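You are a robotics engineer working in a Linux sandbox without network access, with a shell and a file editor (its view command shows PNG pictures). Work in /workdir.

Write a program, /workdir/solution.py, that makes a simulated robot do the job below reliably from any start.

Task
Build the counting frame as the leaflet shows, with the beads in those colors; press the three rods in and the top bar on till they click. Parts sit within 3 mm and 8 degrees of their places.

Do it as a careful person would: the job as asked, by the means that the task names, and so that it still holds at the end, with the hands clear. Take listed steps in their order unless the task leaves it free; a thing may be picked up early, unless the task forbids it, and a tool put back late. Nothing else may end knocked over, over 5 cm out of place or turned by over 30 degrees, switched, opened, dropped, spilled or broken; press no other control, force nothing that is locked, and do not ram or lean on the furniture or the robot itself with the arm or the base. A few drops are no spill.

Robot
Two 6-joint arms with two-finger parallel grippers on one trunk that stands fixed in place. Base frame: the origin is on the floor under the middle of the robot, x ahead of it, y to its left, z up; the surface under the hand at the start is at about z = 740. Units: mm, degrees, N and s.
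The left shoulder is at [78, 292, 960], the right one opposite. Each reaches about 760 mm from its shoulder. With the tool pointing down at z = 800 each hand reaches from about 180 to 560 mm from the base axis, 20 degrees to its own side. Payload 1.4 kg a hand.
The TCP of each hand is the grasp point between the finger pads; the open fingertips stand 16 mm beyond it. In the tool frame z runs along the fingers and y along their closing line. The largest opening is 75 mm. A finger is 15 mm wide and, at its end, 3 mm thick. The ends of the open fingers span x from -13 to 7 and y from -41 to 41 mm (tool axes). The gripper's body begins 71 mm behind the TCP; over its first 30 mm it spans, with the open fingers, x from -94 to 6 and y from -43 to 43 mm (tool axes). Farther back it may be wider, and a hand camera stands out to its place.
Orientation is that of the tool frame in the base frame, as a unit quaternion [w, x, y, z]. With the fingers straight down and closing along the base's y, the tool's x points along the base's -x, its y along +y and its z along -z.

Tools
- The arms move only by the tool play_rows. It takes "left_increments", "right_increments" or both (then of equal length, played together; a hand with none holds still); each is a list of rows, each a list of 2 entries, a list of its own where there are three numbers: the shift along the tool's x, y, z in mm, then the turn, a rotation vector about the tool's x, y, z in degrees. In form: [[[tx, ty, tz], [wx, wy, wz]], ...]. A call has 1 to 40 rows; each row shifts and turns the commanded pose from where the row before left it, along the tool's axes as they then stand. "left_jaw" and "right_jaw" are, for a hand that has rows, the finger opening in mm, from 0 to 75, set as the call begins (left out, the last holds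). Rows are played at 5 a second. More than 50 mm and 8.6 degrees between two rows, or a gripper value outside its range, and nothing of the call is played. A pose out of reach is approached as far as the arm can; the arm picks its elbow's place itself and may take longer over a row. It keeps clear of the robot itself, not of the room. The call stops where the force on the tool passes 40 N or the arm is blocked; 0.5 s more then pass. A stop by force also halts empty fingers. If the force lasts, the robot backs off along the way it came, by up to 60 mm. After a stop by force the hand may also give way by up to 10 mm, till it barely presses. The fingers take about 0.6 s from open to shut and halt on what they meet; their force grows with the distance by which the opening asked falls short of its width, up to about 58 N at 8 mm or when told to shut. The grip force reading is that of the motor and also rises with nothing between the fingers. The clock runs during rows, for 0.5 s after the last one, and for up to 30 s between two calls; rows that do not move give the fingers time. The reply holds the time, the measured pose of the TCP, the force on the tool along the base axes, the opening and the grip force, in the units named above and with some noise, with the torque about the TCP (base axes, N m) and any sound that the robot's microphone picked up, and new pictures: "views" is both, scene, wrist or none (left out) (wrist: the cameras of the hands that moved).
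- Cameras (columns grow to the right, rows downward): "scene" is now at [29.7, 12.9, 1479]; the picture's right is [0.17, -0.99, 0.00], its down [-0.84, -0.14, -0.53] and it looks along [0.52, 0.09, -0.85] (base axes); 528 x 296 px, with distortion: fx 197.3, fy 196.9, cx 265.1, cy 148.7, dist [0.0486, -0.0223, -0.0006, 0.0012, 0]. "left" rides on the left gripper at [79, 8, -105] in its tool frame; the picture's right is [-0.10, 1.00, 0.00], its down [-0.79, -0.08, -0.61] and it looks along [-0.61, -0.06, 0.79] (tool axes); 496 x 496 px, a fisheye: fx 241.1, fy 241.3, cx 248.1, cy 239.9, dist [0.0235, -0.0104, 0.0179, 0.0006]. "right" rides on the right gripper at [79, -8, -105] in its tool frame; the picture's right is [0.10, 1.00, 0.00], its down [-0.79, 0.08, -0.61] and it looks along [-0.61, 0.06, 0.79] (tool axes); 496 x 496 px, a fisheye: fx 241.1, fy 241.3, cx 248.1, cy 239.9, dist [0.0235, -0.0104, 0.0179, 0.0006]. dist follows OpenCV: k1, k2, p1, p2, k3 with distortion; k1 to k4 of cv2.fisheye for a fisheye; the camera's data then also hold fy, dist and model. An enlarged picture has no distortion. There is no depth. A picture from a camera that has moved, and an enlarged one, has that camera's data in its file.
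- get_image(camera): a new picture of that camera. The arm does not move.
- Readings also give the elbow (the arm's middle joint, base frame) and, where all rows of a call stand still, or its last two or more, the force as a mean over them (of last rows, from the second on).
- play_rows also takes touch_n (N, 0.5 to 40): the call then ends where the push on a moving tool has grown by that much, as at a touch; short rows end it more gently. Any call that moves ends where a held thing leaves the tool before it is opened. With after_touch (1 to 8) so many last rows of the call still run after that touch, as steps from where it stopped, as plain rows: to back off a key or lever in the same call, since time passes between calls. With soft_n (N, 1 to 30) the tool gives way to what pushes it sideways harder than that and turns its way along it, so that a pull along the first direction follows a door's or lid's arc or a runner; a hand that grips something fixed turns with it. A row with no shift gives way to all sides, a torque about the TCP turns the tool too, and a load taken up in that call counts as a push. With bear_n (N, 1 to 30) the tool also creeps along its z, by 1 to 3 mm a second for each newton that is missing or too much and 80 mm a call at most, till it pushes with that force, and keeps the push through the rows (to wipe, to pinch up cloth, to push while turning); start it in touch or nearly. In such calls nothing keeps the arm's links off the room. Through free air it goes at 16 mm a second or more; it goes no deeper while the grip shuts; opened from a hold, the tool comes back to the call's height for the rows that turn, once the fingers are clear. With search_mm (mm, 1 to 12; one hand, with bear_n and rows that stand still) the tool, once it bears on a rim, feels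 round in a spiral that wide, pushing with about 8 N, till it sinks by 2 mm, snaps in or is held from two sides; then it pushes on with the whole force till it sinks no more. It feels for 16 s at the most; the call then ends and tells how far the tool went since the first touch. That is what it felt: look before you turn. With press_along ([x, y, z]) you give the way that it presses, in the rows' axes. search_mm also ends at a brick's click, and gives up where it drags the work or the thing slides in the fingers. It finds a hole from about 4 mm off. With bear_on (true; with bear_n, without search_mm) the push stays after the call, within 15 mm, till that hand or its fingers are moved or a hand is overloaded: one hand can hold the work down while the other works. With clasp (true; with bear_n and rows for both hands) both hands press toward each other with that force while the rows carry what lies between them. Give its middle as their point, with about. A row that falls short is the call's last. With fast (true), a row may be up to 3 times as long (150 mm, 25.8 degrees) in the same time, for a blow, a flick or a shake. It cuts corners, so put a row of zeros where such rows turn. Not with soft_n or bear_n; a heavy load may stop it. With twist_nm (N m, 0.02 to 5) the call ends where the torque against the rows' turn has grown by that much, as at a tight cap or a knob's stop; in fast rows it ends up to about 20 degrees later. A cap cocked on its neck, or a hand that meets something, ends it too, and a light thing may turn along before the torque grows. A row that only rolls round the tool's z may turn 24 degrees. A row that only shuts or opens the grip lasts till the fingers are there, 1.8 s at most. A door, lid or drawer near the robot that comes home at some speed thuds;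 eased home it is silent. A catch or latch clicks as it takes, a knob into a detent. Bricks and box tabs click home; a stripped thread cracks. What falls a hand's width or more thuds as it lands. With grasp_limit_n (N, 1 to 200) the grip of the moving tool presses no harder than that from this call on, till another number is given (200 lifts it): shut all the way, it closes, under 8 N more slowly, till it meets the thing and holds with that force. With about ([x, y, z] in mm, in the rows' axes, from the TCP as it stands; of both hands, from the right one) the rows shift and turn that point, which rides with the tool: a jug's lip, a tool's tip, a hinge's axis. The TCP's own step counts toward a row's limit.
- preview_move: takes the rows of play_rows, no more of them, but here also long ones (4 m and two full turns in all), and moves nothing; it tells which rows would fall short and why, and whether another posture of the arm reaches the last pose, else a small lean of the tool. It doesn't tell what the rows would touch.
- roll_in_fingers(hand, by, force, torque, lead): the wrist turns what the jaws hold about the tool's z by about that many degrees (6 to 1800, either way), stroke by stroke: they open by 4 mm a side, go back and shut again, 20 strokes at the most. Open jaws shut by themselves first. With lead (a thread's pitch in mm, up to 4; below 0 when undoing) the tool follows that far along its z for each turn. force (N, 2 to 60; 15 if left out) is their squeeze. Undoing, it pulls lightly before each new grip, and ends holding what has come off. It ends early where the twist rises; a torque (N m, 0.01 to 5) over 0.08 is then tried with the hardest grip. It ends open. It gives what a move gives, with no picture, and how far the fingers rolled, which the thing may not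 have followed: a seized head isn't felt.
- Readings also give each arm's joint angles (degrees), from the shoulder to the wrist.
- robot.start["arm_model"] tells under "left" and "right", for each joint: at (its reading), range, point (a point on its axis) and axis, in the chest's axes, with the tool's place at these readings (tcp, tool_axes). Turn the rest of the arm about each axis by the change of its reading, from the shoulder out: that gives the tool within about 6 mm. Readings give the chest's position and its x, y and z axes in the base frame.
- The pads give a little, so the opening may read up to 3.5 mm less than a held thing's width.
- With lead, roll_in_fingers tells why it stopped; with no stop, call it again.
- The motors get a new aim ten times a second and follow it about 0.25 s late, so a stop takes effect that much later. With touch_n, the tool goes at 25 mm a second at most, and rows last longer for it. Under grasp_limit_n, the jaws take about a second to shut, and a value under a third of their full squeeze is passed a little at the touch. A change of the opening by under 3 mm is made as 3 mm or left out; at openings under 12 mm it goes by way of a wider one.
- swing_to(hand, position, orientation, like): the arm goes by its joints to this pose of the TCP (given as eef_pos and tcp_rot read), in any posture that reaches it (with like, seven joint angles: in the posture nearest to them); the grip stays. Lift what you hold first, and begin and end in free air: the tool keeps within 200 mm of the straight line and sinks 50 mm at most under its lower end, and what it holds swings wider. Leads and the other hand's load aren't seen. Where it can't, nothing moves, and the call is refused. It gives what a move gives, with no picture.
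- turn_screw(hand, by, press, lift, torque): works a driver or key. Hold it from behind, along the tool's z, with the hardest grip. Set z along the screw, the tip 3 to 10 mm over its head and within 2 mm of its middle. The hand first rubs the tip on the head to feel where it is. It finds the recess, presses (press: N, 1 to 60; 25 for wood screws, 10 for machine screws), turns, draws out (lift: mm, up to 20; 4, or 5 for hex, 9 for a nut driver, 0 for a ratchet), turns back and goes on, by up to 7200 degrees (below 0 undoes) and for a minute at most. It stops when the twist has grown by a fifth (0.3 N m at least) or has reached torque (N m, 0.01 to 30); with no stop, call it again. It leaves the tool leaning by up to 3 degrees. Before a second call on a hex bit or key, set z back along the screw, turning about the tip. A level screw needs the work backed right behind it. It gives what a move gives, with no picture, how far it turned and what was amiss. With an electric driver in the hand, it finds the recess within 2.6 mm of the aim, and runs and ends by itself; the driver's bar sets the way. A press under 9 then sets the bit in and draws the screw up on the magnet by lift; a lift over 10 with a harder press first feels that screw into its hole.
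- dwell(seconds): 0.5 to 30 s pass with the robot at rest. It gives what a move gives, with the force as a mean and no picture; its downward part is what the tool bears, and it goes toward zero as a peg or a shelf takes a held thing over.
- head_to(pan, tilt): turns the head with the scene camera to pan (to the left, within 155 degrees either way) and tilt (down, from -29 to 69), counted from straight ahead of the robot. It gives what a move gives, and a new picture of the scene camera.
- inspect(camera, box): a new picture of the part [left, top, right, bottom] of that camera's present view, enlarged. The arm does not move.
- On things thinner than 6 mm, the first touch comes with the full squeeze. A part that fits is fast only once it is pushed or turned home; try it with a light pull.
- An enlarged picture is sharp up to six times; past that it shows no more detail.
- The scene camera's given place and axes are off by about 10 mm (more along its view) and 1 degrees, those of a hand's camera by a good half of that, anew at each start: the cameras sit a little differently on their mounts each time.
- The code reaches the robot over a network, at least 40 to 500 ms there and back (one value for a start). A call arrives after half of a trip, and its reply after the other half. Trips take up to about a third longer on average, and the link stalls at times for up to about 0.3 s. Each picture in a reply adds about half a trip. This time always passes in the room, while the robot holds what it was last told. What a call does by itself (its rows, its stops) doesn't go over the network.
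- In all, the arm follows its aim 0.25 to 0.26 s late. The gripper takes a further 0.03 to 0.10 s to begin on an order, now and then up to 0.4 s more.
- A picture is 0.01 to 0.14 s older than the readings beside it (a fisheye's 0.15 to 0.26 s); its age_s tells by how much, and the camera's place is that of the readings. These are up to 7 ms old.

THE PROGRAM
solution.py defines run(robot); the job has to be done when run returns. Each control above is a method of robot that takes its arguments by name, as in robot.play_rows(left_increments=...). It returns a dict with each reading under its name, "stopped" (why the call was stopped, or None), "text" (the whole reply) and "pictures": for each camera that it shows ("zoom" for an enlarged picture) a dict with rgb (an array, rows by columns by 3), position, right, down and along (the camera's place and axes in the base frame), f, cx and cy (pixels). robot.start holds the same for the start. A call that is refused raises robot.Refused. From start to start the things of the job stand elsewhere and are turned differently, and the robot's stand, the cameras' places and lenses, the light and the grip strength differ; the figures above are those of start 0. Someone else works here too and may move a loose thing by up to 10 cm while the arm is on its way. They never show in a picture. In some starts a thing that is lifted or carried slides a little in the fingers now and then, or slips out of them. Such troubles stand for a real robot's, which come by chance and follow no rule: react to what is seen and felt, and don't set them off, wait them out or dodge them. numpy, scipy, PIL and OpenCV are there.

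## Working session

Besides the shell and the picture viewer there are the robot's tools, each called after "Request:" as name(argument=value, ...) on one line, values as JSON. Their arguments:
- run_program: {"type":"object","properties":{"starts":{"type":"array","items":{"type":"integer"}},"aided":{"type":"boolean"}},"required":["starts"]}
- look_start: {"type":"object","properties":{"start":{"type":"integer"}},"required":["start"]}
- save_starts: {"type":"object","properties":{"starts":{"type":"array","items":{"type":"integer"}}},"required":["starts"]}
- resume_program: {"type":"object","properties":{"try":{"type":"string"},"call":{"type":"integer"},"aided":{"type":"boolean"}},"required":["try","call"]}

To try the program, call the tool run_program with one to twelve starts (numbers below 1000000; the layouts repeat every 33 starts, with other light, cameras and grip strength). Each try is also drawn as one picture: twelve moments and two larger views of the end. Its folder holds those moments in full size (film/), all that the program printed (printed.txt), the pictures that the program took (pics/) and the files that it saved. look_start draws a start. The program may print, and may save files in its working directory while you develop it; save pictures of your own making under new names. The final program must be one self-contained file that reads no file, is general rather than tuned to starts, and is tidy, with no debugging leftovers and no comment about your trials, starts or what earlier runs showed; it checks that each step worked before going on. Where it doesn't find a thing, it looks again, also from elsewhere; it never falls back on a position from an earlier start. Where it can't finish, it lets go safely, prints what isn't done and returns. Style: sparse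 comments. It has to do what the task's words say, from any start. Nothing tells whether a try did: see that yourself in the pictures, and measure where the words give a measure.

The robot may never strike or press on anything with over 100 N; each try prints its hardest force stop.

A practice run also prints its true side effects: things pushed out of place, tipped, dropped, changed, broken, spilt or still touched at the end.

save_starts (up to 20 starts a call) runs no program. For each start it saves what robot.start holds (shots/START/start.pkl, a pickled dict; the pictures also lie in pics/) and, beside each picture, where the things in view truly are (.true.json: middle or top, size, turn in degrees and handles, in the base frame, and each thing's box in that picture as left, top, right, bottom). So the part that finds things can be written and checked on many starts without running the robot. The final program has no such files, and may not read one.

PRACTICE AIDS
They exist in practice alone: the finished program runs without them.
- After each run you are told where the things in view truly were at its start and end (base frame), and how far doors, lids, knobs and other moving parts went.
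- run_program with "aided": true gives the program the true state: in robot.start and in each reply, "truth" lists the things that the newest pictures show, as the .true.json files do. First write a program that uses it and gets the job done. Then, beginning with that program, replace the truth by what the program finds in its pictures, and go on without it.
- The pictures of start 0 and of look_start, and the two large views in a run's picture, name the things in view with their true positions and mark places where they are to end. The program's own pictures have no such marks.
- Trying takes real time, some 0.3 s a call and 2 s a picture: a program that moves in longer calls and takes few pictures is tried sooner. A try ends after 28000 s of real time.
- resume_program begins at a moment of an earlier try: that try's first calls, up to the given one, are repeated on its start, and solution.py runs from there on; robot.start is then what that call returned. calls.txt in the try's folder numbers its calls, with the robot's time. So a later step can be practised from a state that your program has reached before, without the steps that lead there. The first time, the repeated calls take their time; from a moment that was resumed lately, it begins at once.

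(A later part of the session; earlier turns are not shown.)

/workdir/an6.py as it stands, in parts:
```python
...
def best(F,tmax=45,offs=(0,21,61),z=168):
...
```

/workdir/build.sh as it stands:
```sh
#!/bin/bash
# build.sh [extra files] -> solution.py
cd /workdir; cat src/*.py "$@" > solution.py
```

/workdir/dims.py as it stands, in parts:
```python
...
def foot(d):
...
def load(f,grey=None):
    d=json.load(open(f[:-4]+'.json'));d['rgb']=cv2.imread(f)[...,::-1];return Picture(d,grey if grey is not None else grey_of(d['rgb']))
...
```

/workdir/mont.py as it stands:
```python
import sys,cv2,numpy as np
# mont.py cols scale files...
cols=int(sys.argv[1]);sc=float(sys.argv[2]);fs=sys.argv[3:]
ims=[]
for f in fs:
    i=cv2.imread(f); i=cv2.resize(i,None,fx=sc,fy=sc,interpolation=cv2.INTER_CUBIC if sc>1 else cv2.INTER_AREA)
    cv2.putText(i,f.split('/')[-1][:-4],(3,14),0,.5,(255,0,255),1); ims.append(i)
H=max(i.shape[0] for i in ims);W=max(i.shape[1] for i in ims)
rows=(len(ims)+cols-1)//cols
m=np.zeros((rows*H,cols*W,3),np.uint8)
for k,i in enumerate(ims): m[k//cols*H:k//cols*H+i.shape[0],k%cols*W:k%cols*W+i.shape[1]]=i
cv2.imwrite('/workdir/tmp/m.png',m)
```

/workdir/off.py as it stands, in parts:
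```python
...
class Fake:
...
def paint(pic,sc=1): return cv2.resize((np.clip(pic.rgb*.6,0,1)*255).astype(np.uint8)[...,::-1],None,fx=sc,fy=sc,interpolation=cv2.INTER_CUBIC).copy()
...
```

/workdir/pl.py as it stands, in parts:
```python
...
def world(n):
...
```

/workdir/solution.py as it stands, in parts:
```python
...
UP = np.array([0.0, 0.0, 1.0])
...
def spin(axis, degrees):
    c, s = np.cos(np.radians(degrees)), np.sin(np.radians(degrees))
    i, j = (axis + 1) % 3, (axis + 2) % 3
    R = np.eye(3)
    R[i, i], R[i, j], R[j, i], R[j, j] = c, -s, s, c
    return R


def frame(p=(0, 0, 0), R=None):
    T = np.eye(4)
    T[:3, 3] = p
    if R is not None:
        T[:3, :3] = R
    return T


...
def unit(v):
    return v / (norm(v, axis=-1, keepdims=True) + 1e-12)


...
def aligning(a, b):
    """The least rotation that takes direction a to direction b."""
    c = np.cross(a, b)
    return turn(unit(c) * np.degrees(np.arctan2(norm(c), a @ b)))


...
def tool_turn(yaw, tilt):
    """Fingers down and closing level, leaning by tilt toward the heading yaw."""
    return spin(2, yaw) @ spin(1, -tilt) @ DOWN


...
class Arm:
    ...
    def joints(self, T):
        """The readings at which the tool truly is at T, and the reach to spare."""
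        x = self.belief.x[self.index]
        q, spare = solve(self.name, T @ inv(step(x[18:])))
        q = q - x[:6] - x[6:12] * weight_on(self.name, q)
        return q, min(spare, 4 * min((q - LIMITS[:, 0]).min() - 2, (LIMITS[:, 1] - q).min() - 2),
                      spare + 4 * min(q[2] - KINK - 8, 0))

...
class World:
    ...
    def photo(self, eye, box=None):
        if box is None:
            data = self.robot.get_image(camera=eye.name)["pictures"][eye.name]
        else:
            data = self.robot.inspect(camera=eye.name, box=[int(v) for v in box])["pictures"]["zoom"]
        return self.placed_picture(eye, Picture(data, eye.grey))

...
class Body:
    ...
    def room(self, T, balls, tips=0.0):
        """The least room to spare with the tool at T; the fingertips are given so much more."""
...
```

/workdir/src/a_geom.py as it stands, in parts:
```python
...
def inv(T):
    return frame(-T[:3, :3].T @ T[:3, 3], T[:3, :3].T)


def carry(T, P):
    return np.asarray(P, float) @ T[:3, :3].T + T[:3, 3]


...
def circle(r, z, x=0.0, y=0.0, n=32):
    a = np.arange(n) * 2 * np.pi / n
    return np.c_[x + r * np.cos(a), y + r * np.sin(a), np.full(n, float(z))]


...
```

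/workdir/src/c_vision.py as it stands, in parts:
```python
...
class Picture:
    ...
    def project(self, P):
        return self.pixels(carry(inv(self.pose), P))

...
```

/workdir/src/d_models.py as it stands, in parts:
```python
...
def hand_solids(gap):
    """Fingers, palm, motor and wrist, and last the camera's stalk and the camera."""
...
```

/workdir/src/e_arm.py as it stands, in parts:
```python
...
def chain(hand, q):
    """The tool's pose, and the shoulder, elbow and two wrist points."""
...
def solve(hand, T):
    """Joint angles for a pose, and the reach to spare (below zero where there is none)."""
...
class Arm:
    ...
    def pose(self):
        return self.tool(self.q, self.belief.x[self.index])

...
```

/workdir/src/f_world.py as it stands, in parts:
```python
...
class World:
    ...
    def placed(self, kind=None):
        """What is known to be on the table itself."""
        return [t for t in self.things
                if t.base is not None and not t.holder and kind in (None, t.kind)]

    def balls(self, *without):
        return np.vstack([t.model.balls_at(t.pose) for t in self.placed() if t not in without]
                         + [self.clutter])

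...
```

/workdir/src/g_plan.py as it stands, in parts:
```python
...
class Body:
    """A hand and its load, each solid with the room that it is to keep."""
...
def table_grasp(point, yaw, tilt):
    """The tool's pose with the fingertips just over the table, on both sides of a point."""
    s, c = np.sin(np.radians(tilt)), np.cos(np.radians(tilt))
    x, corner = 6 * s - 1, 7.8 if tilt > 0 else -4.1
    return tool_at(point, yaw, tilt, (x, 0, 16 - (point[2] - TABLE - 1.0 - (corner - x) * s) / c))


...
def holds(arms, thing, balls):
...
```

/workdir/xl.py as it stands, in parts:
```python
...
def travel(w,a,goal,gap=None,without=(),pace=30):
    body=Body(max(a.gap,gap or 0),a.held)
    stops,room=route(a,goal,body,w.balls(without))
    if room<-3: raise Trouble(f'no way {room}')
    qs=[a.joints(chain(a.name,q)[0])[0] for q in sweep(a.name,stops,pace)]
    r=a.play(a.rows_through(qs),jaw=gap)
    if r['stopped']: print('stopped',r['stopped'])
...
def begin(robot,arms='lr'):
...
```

```bash
cd /workdir && cat > pl2.py <<'E'
from pl import *
names='tipL midL rootL tipR midR rootR palm motor wrist stalk cam'.split()
for n in map(int,sys.argv[1:]):
    w=world(n)
    for t in w.placed():
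        if t.shape!='bead' or t.pose[0,3]<560: continue
        B=w.balls(t)
        if holds(w.arms,t,B): continue
        body=Body(44);res=[]
        for a in w.arms:
            for yaw in range(-90,91,3):
                for tilt in range(20,53,2):
                    T=table_grasp(t.pose[:3,3],yaw,tilt)
                    if solve(a.name,T)[1]<1: continue
                    out=(B[:,:3]-T[:3,3])@(T[:3,:3]@body.normals.T)+body.offsets
                    d=np.maximum.reduceat(out,body.starts,1)-B[:,3:]
                    res.append((round(d.min(),1),a.name,yaw,tilt,names[d.min(0).argmin()],carry(inv(w.foot.pose),B[d.min(1).argmin(),:3]).round().tolist()))
        print(n,t.kind,carry(inv(w.foot.pose),t.pose[:3,3])[:2].round(),len(res),max(res) if res else None,flush=True)
E
(python3 pl2.py 0 1 4 2 3 5 6 7 10 11 > tmp/a.txt &  python3 pl2.py 8 9 17 12 13 14 15 16 18 19 > tmp/b.txt; wait); cat tmp/a.txt tmp/b.txt; python3 mont.py 2 1.4 runs/010_start0/pics/044_zoom.png runs/009_start0/pics/054_zoom.png
```

```text
0 yellow [ 69. 113.] 113 (np.float64(-18.4), 'right', 36, 44, 'wrist', [80.0, -0.0, 149.0])
1 red [65. 94.] 459 (np.float64(-7.4), 'right', -36, 44, 'palm', [30.0, 138.0, 124.0])
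1 yellow [-56.  87.] 363 (np.float64(-2.1), 'right', 33, 42, 'palm', [-42.0, 136.0, 124.0])
4 blue [-75. 137.] 192 (np.float64(-0.8), 'right', 45, 42, 'palm', [-38.0, 185.0, 100.0])
4 yellow [102. 151.] 282 (np.float64(-3.1), 'right', -27, 42, 'palm', [65.0, 201.0, 124.0])
11 green [164. 126.] 666 (np.float64(-3.8), 'right', 6, 20, 'stalk', [151.0, 60.0, 107.0])
8 green [202. 176.] 56 (np.float64(-29.7), 'right', 6, 46, 'wrist', [195.0, 55.0, 137.0])
8 yellow [-56.  87.] 220 (np.float64(-4.8), 'right', 30, 42, 'palm', [-26.0, 140.0, 124.0])
9 yellow [-198.  -11.] 698 (np.float64(-13.1), 'right', 21, 24, 'palm', [-214.0, -62.0, 124.0])
17 green [-125. -127.] 209 (np.float64(-19.6), 'right', -12, 42, 'cam', [-80.0, 0.0, 54.0])
17 green [-231. -139.] 207 (np.float64(-15.0), 'right', 51, 52, 'palm', [-241.0, -70.0, 72.0])
17 yellow [  26. -109.] 140 (np.float64(-4.8), 'right', 30, 44, 'cam', [-26.0, 13.0, 19.0])
```

View /workdir/tmp/m.png

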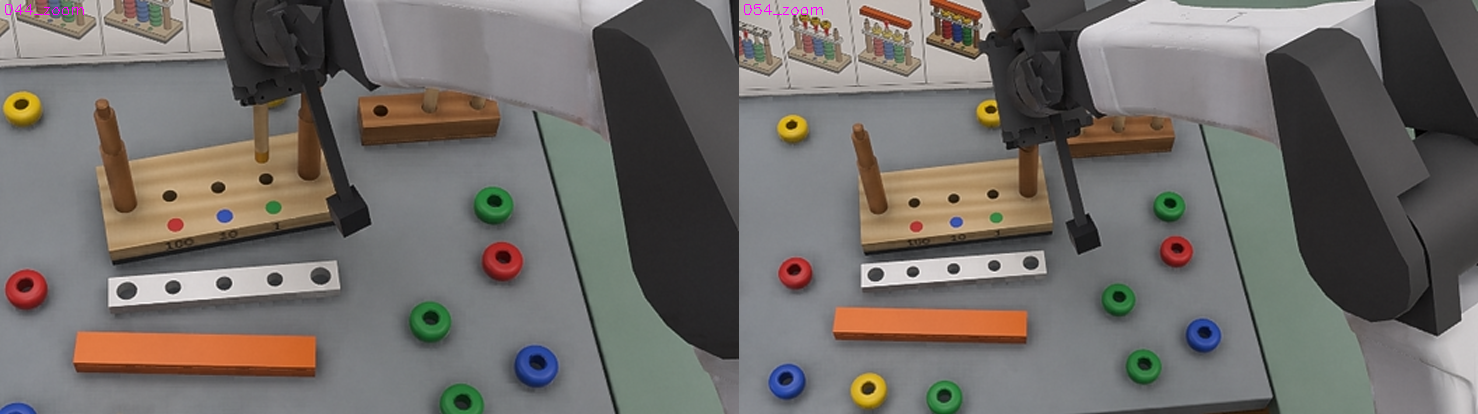

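```bash
cd /workdir && cat > e9.py <<'E'
def test(robot):
    w=begin(robot);l,r=w.arms;out=[]
    def shot(tag):
        for e,box in((l,(100,90,400,390)),(w.head,(170,40,390,164))):
            p=w.photo(e,box);out.append((tag,e.name,p.pose,p.f,p.c,p.rgb,r.pose,solve('right',r.pose)[0]))
    def cam_at(p,aim):
        z=unit(np.array(aim,float)-p);best=None
        for a in range(0,360,10):
            C=frame(p,aligning(UP,z)@spin(2,a));T=C@inv(l.nominal);q,sp=l.joints(T)
            if sp>5 and Body(75).room(T,w.balls())>15:
                c=abs(q[4]-90)+abs(q[5])
                if best is None or c<best[0]: best=(c,T)
        return best and best[1]
    for yaw in(15,75):
        travel(w,r,frame((430,-170,900),tool_turn(yaw,45)),44)
        mid=carry(r.pose,(-20,0,-130))
        for p in((380,170,990),(330,150,1000),(430,190,960),(300,170,1050)):
            T=cam_at(np.array(p,float),mid)
            if T is not None: travel(w,l,T);shot(yaw);break
    pickle.dump(out,open('shots.pkl','wb'))
    travel(w,l,frame((210,470,1000),tool_turn(20,0)),75);travel(w,r,frame((210,-470,1000),tool_turn(-20,0)),75)
    p=w.photo(w.head,(190,20,390,133));pickle.dump(p.__dict__,open('leaf.pkl','wb'))
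E
./build.sh xl.py e9.py && sed -i 's/body=Body(max(a.gap,gap or 0),a.held)/body=Body(max(a.gap,gap or 0),a.held,a.held and a.held.own)/; s/w.balls(without)/w.balls(*without)/' xl.py && ./build.sh xl.py e9.py && python3 -c "exec(open('solution.py').read())"
```

```text
(no output)
```

Request:
run_program(starts=[0])

```text
start 0: the program ran to its end; ended at 73 s after 39 calls; force stops 0; side effects: none; picture: runs/012_start0/film.png
truly, at the start (base frame, mm): counting frame foot middle [554.0, -1.0, 816.0], turned -83.0 degrees; red bead middle [458.0, 247.0, 748.0], turned 142.0 degrees; red bead middle [476.0, 163.0, 748.0], turned 104.0 degrees; red bead middle [467.0, -234.0, 748.0], turned -144.0 degrees; red bead middle [539.0, 263.0, 748.0], turned -167.0 degrees; blue bead middle [348.0, 266.0, 748.0], turned 99.0 degrees; blue bead middle [368.0, -242.0, 748.0], turned 130.0 degrees; blue bead middle [395.0, 330.0, 748.0], turned 119.0 degrees; blue bead middle [355.0, 166.0, 748.0], turned 140.0 degrees; green bead middle [324.0, 17.0, 748.0], turned 152.0 degrees; green bead middle [415.0, -164.0, 748.0], turned 47.0 degrees; green bead middle [525.0, -238.0, 748.0], turned -179.0 degrees; green bead middle [340.0, -177.0, 748.0], turned 151.0 degrees; yellow bead middle [675.0, -56.0, 748.0], turned -36.0 degrees; yellow bead middle [338.0, 88.0, 748.0], turned -169.0 degrees; yellow bead middle [671.0, 173.0, 748.0], turned 24.0 degrees
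truly, at the end (base frame, mm): counting frame foot middle [554.0, -1.0, 816.0], turned -83.0 degrees; red bead middle [458.0, 247.0, 748.0], turned 142.0 degrees; red bead middle [476.0, 163.0, 748.0], turned 104.0 degrees; red bead middle [467.0, -234.0, 748.0], turned -144.0 degrees; red bead middle [539.0, 263.0, 748.0], turned -167.0 degrees; blue bead middle [348.0, 266.0, 748.0], turned 99.0 degrees; blue bead middle [368.0, -242.0, 748.0], turned 130.0 degrees; blue bead middle [395.0, 330.0, 748.0], turned 119.0 degrees; blue bead middle [355.0, 166.0, 748.0], turned 140.0 degrees; green bead middle [324.0, 17.0, 748.0], turned 152.0 degrees; green bead middle [415.0, -164.0, 748.0], turned 47.0 degrees; green bead middle [525.0, -238.0, 748.0], turned -179.0 degrees; green bead middle [340.0, -177.0, 748.0], turned 151.0 degrees; yellow bead middle [675.0, -56.0, 748.0], turned -36.0 degrees; yellow bead middle [338.0, 88.0, 748.0], turned -169.0 degrees; yellow bead middle [671.0, 173.0, 748.0], turned 24.0 degrees
left 0.78 8 3 3; left 0.81 7 6 6; left 0.76 0 5 6; left 0.77 0 6 6; [ 0.  -1.5 -1.9  1.1  1.2 -0.9  0.   0.2  0.2  0.8  0.3  0.  -3.4 -3.1 -6.7  0.3  0.2  0.6]
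right 0.78 7 3 3; right 0.77 6 5 5; right 0.78 0 5 5; right 0.73 0 5 5; [ 0.1 -1.2 -1.5 -0.8 -1.4 -0.5  0.   0.1  0.2  0.6  0.4  0.  -0.9 -3.6  2.1  0.6 -0.2 -0.2]
```

```bash
cd /workdir && cat > an10.py <<'E'
from off import *
S=pickle.load(open('runs/012_start0/shots.pkl','rb'))
for k,(tag,e,pose,f,c,rgb,T,q) in enumerate(S):
    p=Picture.__new__(Picture);p.rgb,p.pose,p.f,p.c,p.lens,p.k=rgb,pose,f,c,None,None;sc=1.5
    img=cv2.resize((np.clip(rgb*.6,0,1)**.55*255).astype(np.uint8)[...,::-1],None,fx=sc,fy=sc,interpolation=cv2.INTER_CUBIC).copy()
    px=lambda P:((p.project(P)+.5)*sc).astype(np.int32)
    for s in hand_solids(44,'right') if len(sys.argv)>1 else hand_solids(44): cv2.polylines(img,[cv2.convexHull(px(carry(T,s.points)))],True,(0,255,255),1)
    for P in chain('right',q)[1][1:]: cv2.circle(img,tuple(px(P).tolist()),4,(0,0,255),-1)
    cv2.imwrite(f'tmp/h{k}.png',img)
p=Picture.__new__(Picture);p.__dict__=pickle.load(open('runs/012_start0/leaf.pkl','rb'));cv2.imwrite('tmp/h4.png',paint(p,1.5))
E
python3 an10.py; python3 - <<'E'
import cv2,numpy as np
i=[cv2.imread(f'/workdir/tmp/h{k}.png') for k in range(5)]
W=1584;pad=lambda a:np.pad(a,((0,0),(0,W-a.shape[1]),(0,0)))
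cv2.imwrite('/workdir/tmp/m.png',np.vstack([pad(np.hstack([i[0],i[2]])),pad(np.hstack([i[3][:444],i[4][:444]]))]))
E
```

```text
(no output)
```

View /workdir/tmp/m.png

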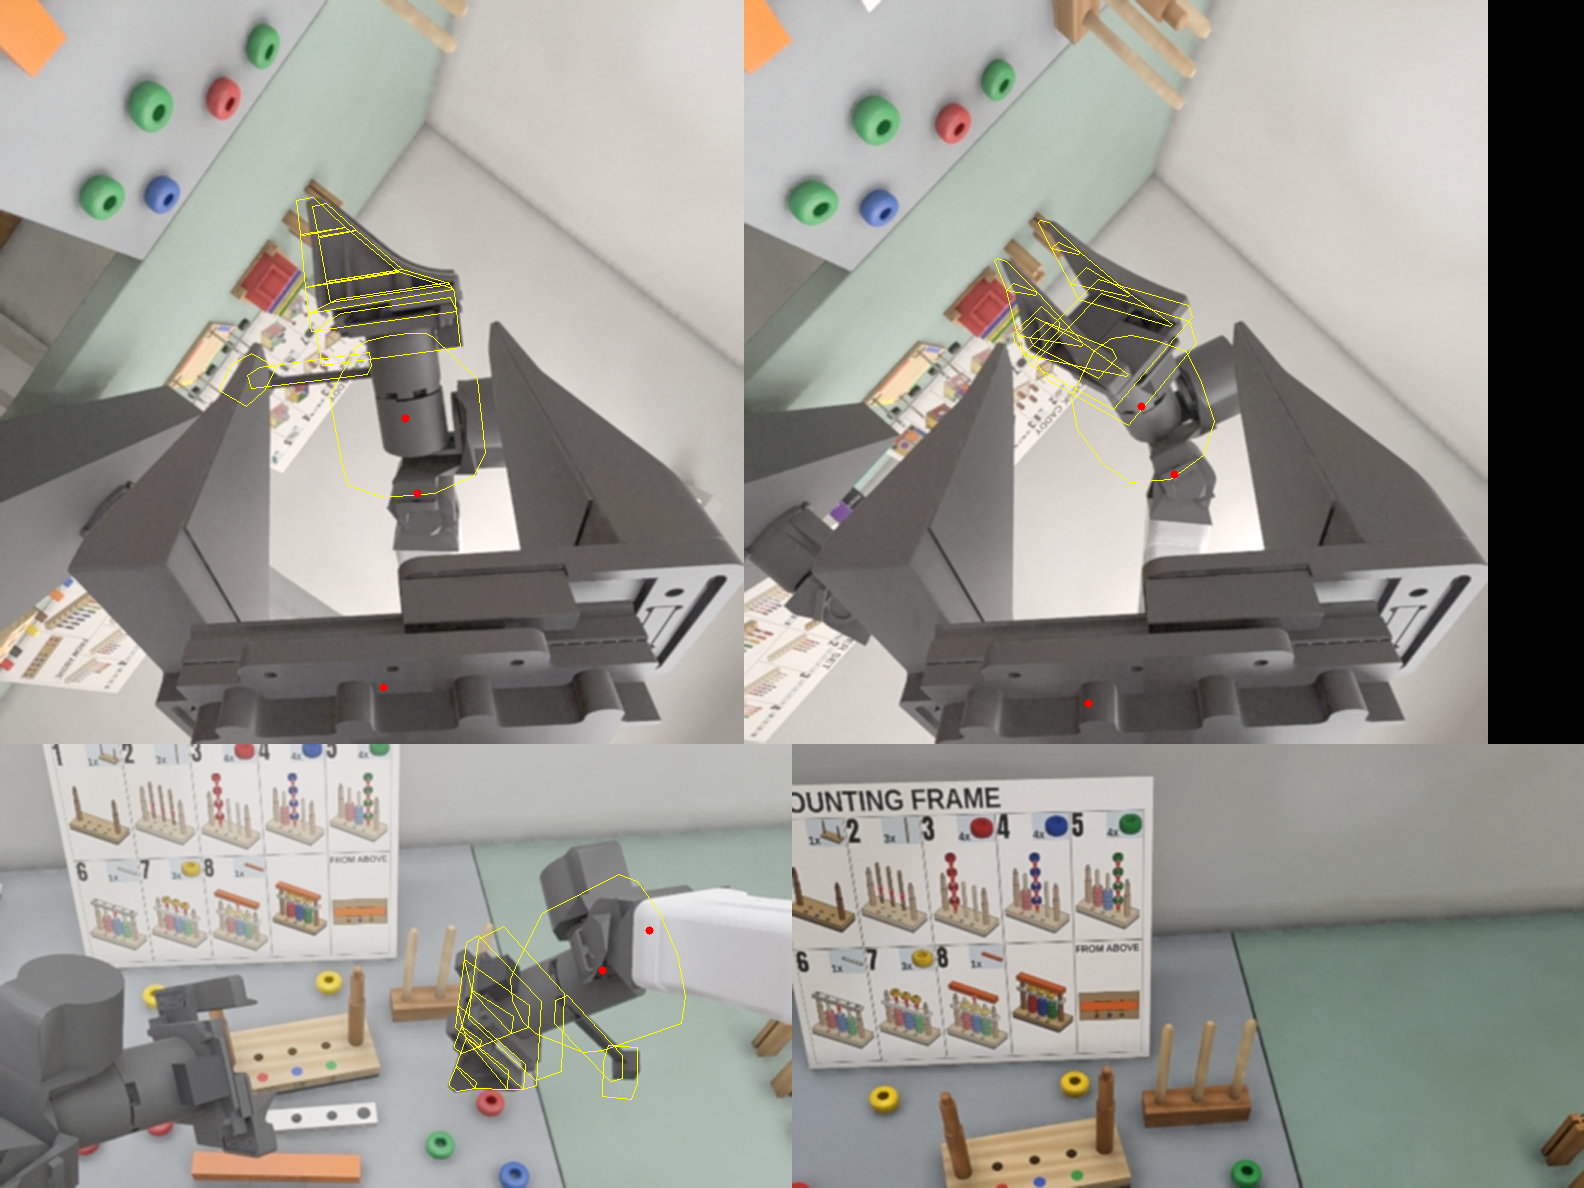

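```bash
cd /workdir && cat > an11.py <<'E'
from off import *
for n in(0,4,8,9,17):
    r=Fake(f'runs/008_start{n}');w=World(r);p=w.photo(w.head)
    v=p.rgb[...,0]/np.median(p.rgb[150:190,200:330,0])
    cv2.imwrite(f'tmp/l{n}.png',cv2.resize(paint(p)[10:140,190:400],None,fx=3.5,fy=3.5,interpolation=cv2.INTER_CUBIC))
E
python3 an11.py; python3 mont.py 2 1 tmp/l{0,4}.png
```

```text
(no output)
```

View /workdir/tmp/m.png

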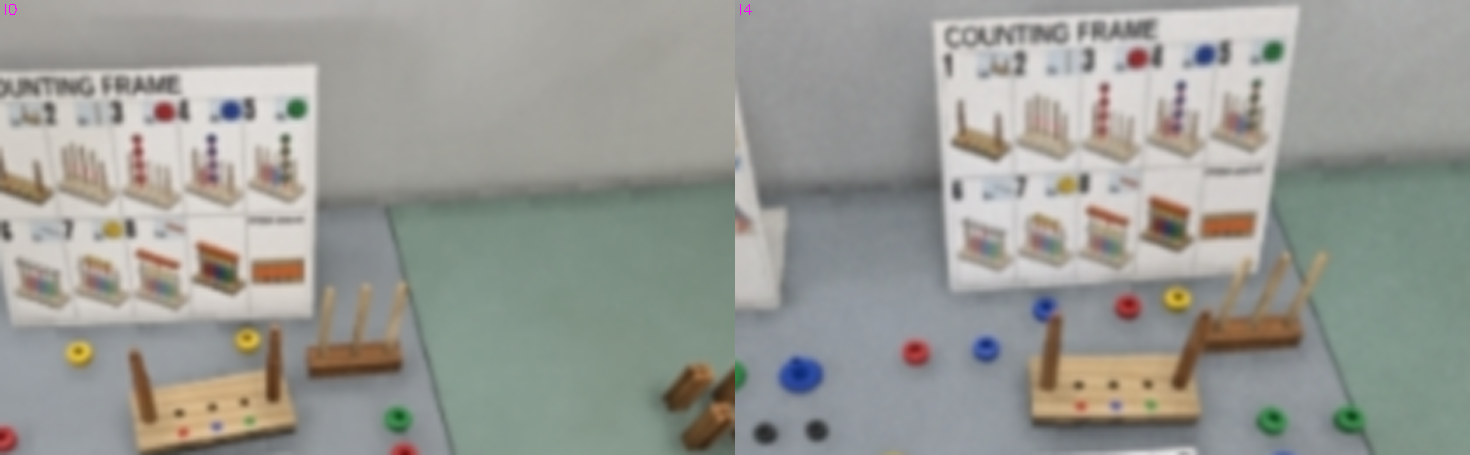

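```bash
cd /workdir && wc -l src/*.py *.py && cat src/a_geom.py src/d_models.py
```

```text
   135 src/a_geom.py
   283 src/c_vision.py
   139 src/d_models.py
   213 src/e_arm.py
   246 src/f_world.py
   232 src/g_plan.py
    44 an1.py
    10 an10.py
     5 an11.py
    26 an2.py
    21 an3.py
     9 an4.py
    20 an5.py
    17 an6.py
    19 an7.py
    11 an8.py
    17 an9.py
    49 dims.py
    66 dims2.py
    19 e1.py
    38 e2.py
    34 e3.py
    17 e4.py
     8 e5.py
    52 e6.py
    24 e7.py
    35 e8.py
    22 e9.py
    44 explib.py
    41 fing.py
    59 kin.py
    22 kin0.py
    12 mont.py
    28 off.py
    36 pl.py
    18 pl2.py
  1325 solution.py
    12 sv.py
    55 xl.py
  3463 total
"""Builds the counting frame: rods, beads, middle beam, yellow beads, top bar."""
import itertools

import cv2
import numpy as np
from scipy.spatial import ConvexHull
from scipy.spatial.transform import Rotation

TABLE = 740.0
HANDS = ("left", "right")
SIDE = {"left": 1, "right": -1}
UP = np.array([0.0, 0.0, 1.0])
norm = np.linalg.norm


# ---------------------------------------------------------------- geometry

def spin(axis, degrees):
    c, s = np.cos(np.radians(degrees)), np.sin(np.radians(degrees))
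    i, j = (axis + 1) % 3, (axis + 2) % 3
    R = np.eye(3)
    R[i, i], R[i, j], R[j, i], R[j, j] = c, -s, s, c
    return R


def frame(p=(0, 0, 0), R=None):
    T = np.eye(4)
    T[:3, 3] = p
    if R is not None:
        T[:3, :3] = R
    return T


def flat(x, y, z, yaw=0.0):
    return frame((x, y, z), spin(2, yaw))


def inv(T):
    return frame(-T[:3, :3].T @ T[:3, 3], T[:3, :3].T)


def carry(T, P):
    return np.asarray(P, float) @ T[:3, :3].T + T[:3, 3]


def turn(degrees):
    return cv2.Rodrigues(np.radians(np.array(degrees, float)))[0]


def turn_of(R):
    return np.degrees(Rotation.from_matrix(R).as_rotvec())


def step(v):
    return frame(v[:3], turn(v[3:]))


def step_of(T):
    return np.r_[T[:3, 3], turn_of(T[:3, :3])]


def shifted(T, by):
    return frame(T[:3, 3] + by, T[:3, :3])


def raised(T, by):
    return shifted(T, UP * by)


def between(A, B, s):
    R = A[:3, :3] @ turn(s * turn_of(A[:3, :3].T @ B[:3, :3]))
    return frame((1 - s) * A[:3, 3] + s * B[:3, 3], R)


def yaw_of(T):
    return np.degrees(np.arctan2(T[1, 0], T[0, 0]))


def wrap(a, period=360.0):
    return (a + period / 2) % period - period / 2


def unit(v):
    return v / (norm(v, axis=-1, keepdims=True) + 1e-12)


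def lean_of(T):
    return np.degrees(np.arccos(np.clip(T[2, 2], -1, 1)))


def aligning(a, b):
    """The least rotation that takes direction a to direction b."""
    c = np.cross(a, b)
    return turn(unit(c) * np.degrees(np.arctan2(norm(c), a @ b)))


def circle(r, z, x=0.0, y=0.0, n=32):
    a = np.arange(n) * 2 * np.pi / n
    return np.c_[x + r * np.cos(a), y + r * np.sin(a), np.full(n, float(z))]


def lathe(profile, x=0.0, y=0.0, n=32):
    return np.vstack([circle(r, z, x, y, n) for r, z in profile])


def block(xs, ys, zs):
    return np.array(list(itertools.product(xs, ys, zs)), float)


def oblong(x, y, z):
    return np.array([[-x, -y, z], [x, -y, z], [x, y, z], [-x, y, z]], float)


class Solid:
    """A convex body, for hiding and for clearance."""

    def __init__(self, points):
        planes = np.unique(ConvexHull(points).equations.round(4), axis=0)
        self.points, self.normals, self.offsets = points, planes[:, :3], planes[:, 3]
        self.centre = (points.min(0) + points.max(0)) / 2
        self.radius = norm(points - self.centre, axis=1).max()

    def distance(self, P):
        return (P @ self.normals.T + self.offsets).max(-1)

    def hides(self, eye, P, margin):
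        a = self.normals @ eye + self.offsets - margin
        d = (P - eye) @ self.normals.T
        d[np.abs(d) < 1e-9] = 1e-9
        t = -a / d
        enter = np.maximum(np.where(d < 0, t, 0).max(1), 0)
        leave = np.minimum(np.where(d > 0, t, 1).min(1), 1 - 2.0 / norm(P - eye, axis=1))
        return enter < leave


# ---------------------------------------------------------------- the kit and the gripper

PLATE, SHOULDER, NECK, POST_TOP = 24.0, 101.0, 140.0, 152.0
PITCH, POST_X, DOT_Y = 42.0, 80.0, -31.0
ROD, FERRULE, ROD_FOOT = 137.0, 15.0, 9.0
RACK_PITCH, RACK_FLOOR, RACK_TOP = 44.0, 6.0, 26.0
COLUMNS = ("red", "blue", "green")
HALF_HEIGHT = {"bead": 8.0, "beam": 6.0, "bar": 8.5, "rod": ROD / 2, "foot": 0.0, "rack": 0.0}


class Model:
    """Edges to see it by, solids that hide things, and balls that fill it."""

    def __init__(self, edges, solids, balls=()):
        self.edges, self.solids = edges, [Solid(s) for s in solids]
        self.balls = np.vstack(balls) if len(balls) else np.zeros((0, 4))
        points = np.vstack([e.points for e in edges])
        self.centre = (points.min(0) + points.max(0)) / 2
        self.radius = norm(points - self.centre, axis=1).max()

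    def balls_at(self, T):
        return np.c_[carry(T, self.balls[:, :3]), self.balls[:, 3]]


def joined(parts):
    """One model of several, each given by its kind and its pose."""
    edges, solids, balls = [], [], []
    for kind, T in parts:
        edges += [e.moved(T, len(solids)) for e in MODELS[kind].edges]
        solids += [carry(T, s.points) for s in MODELS[kind].solids]
        balls.append(MODELS[kind].balls_at(T))
    return Model(edges, solids, balls)


def balls_in(low, high, r=5.0):
    spans = [np.linspace(a + r, b - r, int(np.ceil((b - a - 2 * r) / 9)) + 1)
             for a, b in zip(low, high)]
    P = block(spans[0], spans[1], spans[2][-1:])
    return np.c_[P, np.full(len(P), r + 0.5)]


def balls_up(x, z0, z1, r):
    z = np.linspace(z0 + r, z1 - r, int((z1 - z0) / 6))
    return np.c_[np.full(len(z), x), np.zeros(len(z)), z, np.full(len(z), r + 0.5)]


def bead_model(colour):
    arc = np.linspace(0, np.pi / 2, 5)
    profile = [(12 + 5 * np.sin(a), s * (3 + 5 * np.cos(a))) for s in (-1, 1) for a in arc]
    edges = [Edge(lathe(profile, n=48), colour)]
    edges += [Edge(circle(6.5, s * 6.7), colour, facing=s * UP, hole=True) for s in (-1, 1)]
    solid = lathe([(14, -8), (17, -4), (17, 4), (14, 8)], n=12)
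    return Model(edges, [solid], [np.c_[circle(9, 0, n=8), np.full(8, 8.5)]])


def rod_model():
    h = ROD / 2
    profile, joint = [(6, -h), (6, h - 4), (3.5, h)], FERRULE - h
    edges = [Edge(lathe(profile), "tan", heights=(joint + 1, h + 1), dense=1.5),
             Edge(lathe([(6, -h), (6, joint)]), "brass", heights=(-h - 1, joint - 0.5), dense=2)]
    return Model(edges, [lathe(profile, n=8)], [balls_up(0, -h, h, 6)])


def beam_model():
    edges = []
    for s in (-1, 1):
        edges.append(Edge(oblong(95, 14, 6 * s), "white", facing=s * UP, dense=2))
        for x, r in ((-POST_X, 8.5), (-PITCH, 6.5), (0, 6.5), (PITCH, 6.5), (POST_X, 8.5)):
            edges.append(Edge(circle(r, 6 * s, x), "white", facing=s * UP, hole=True))
    return Model(edges, [block((-95, 95), (-14, 14), (-6, 6))],
                 [balls_in((-95, -14, -6), (95, 14, 6))])


def bar_model():
    body = block((-95, 95), (-14, 14), (-8.5, 8.5))
    return Model([Edge(body, "orange", dense=2.5)], [body],
                 [balls_in((-95, -14, -8.5), (95, 14, 8.5))])


def rack_model():
    body = block((-62, 62), (-18, 18), (0, RACK_TOP))
    return Model([Edge(body, "brown", dense=2)], [body],
                 [balls_in((-62, -18, 0), (62, 18, RACK_TOP))])


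def foot_model():
    edges = [Edge(block((-100, 100), (-45, 45), (9, PLATE)), "tan", dense=2)]
    solids = [block((-100, 100), (-45, 45), (0, PLATE))]
    balls = [balls_in((-100, -45, 0), (100, 45, PLATE))]
    for x in (-POST_X, POST_X):
        for r, z0, z1 in ((10, PLATE, SHOULDER), (8, SHOULDER, NECK), (5, NECK, POST_TOP)):
            profile = [(r, z0), (r, z1 - 1), (r - 1, z1)]
            span = (z0 + (1 if z0 > PLATE else -1), z1 + (1 if z1 == POST_TOP else -2))
            edges.append(Edge(lathe(profile, x), "brown", len(solids), heights=span))
            solids.append(lathe(profile[:2], x, n=10))
            balls.append(balls_up(x, z0 - r, z1 + r / 3, r))
    for i, colour in enumerate(COLUMNS):
        x = (i - 1) * PITCH
        edges.append(Edge(circle(6.25, PLATE, x), "tan", facing=UP, hole=True))
        edges.append(Edge(circle(6.8, PLATE, x, DOT_Y), colour, facing=UP))
    return Model(edges, solids, balls)


def finger_parts(gap):
    """Tip, middle and root of both fingers; a section is z, least x, inner y and thickness."""
    sections = [(16, -4.1, 0, 2.8), (-8, -24.3, 0.5, 7.7), (-45, -57.4, 4.5, 21.8), (-63, -94, 3, 27)]
    corners = [np.array([[x, y, z], [7.8, 0, z], [7.8, t, z], [x, y + 2.5, z]])
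               for z, x, y, t in sections]
    return [(np.vstack(corners[i:i + 2]) + [0, gap / 2, 0]) * [1, s, 1]
            for s in (-1, 1) for i in range(3)]


def finger_model(gap):
    spans = [(-7, 30), (-44, -9), None] * 2
    return Model([Edge(p, "black", heights=s, dense=2)
                  for p, s in zip(finger_parts(gap), spans) if s], [])


HAND_SOLIDS = {}


def hand_solids(gap):
    """Fingers, palm, motor and wrist, and last the camera's stalk and the camera."""
    gap = round(gap)
    if gap not in HAND_SOLIDS:
        wide = max(45, gap / 2 + 27)
        HAND_SOLIDS[gap] = [Solid(p) for p in finger_parts(gap) + [
            block((-94, 8), (-wide, wide), (-63, -76)),
            block((-94, 6), (-45, 45), (-76, -102)),
            lathe([(31, -100), (31, -135), (62, -140), (62, -205)], -44, n=10),
            block((-20, 80), (-13, 13), (-109, -121)),
            carry(frame((86, 0, -115), spin(1, -38)), block((-13, 13), (-21, 21), (-13, 13)))]]
    return HAND_SOLIDS[gap]


MODELS = {"rod": rod_model(), "beam": beam_model(), "bar": bar_model(), "rack": rack_model(),
          "foot": foot_model(), **{c: bead_model(c) for c in COLUMNS + ("yellow",)}}
```

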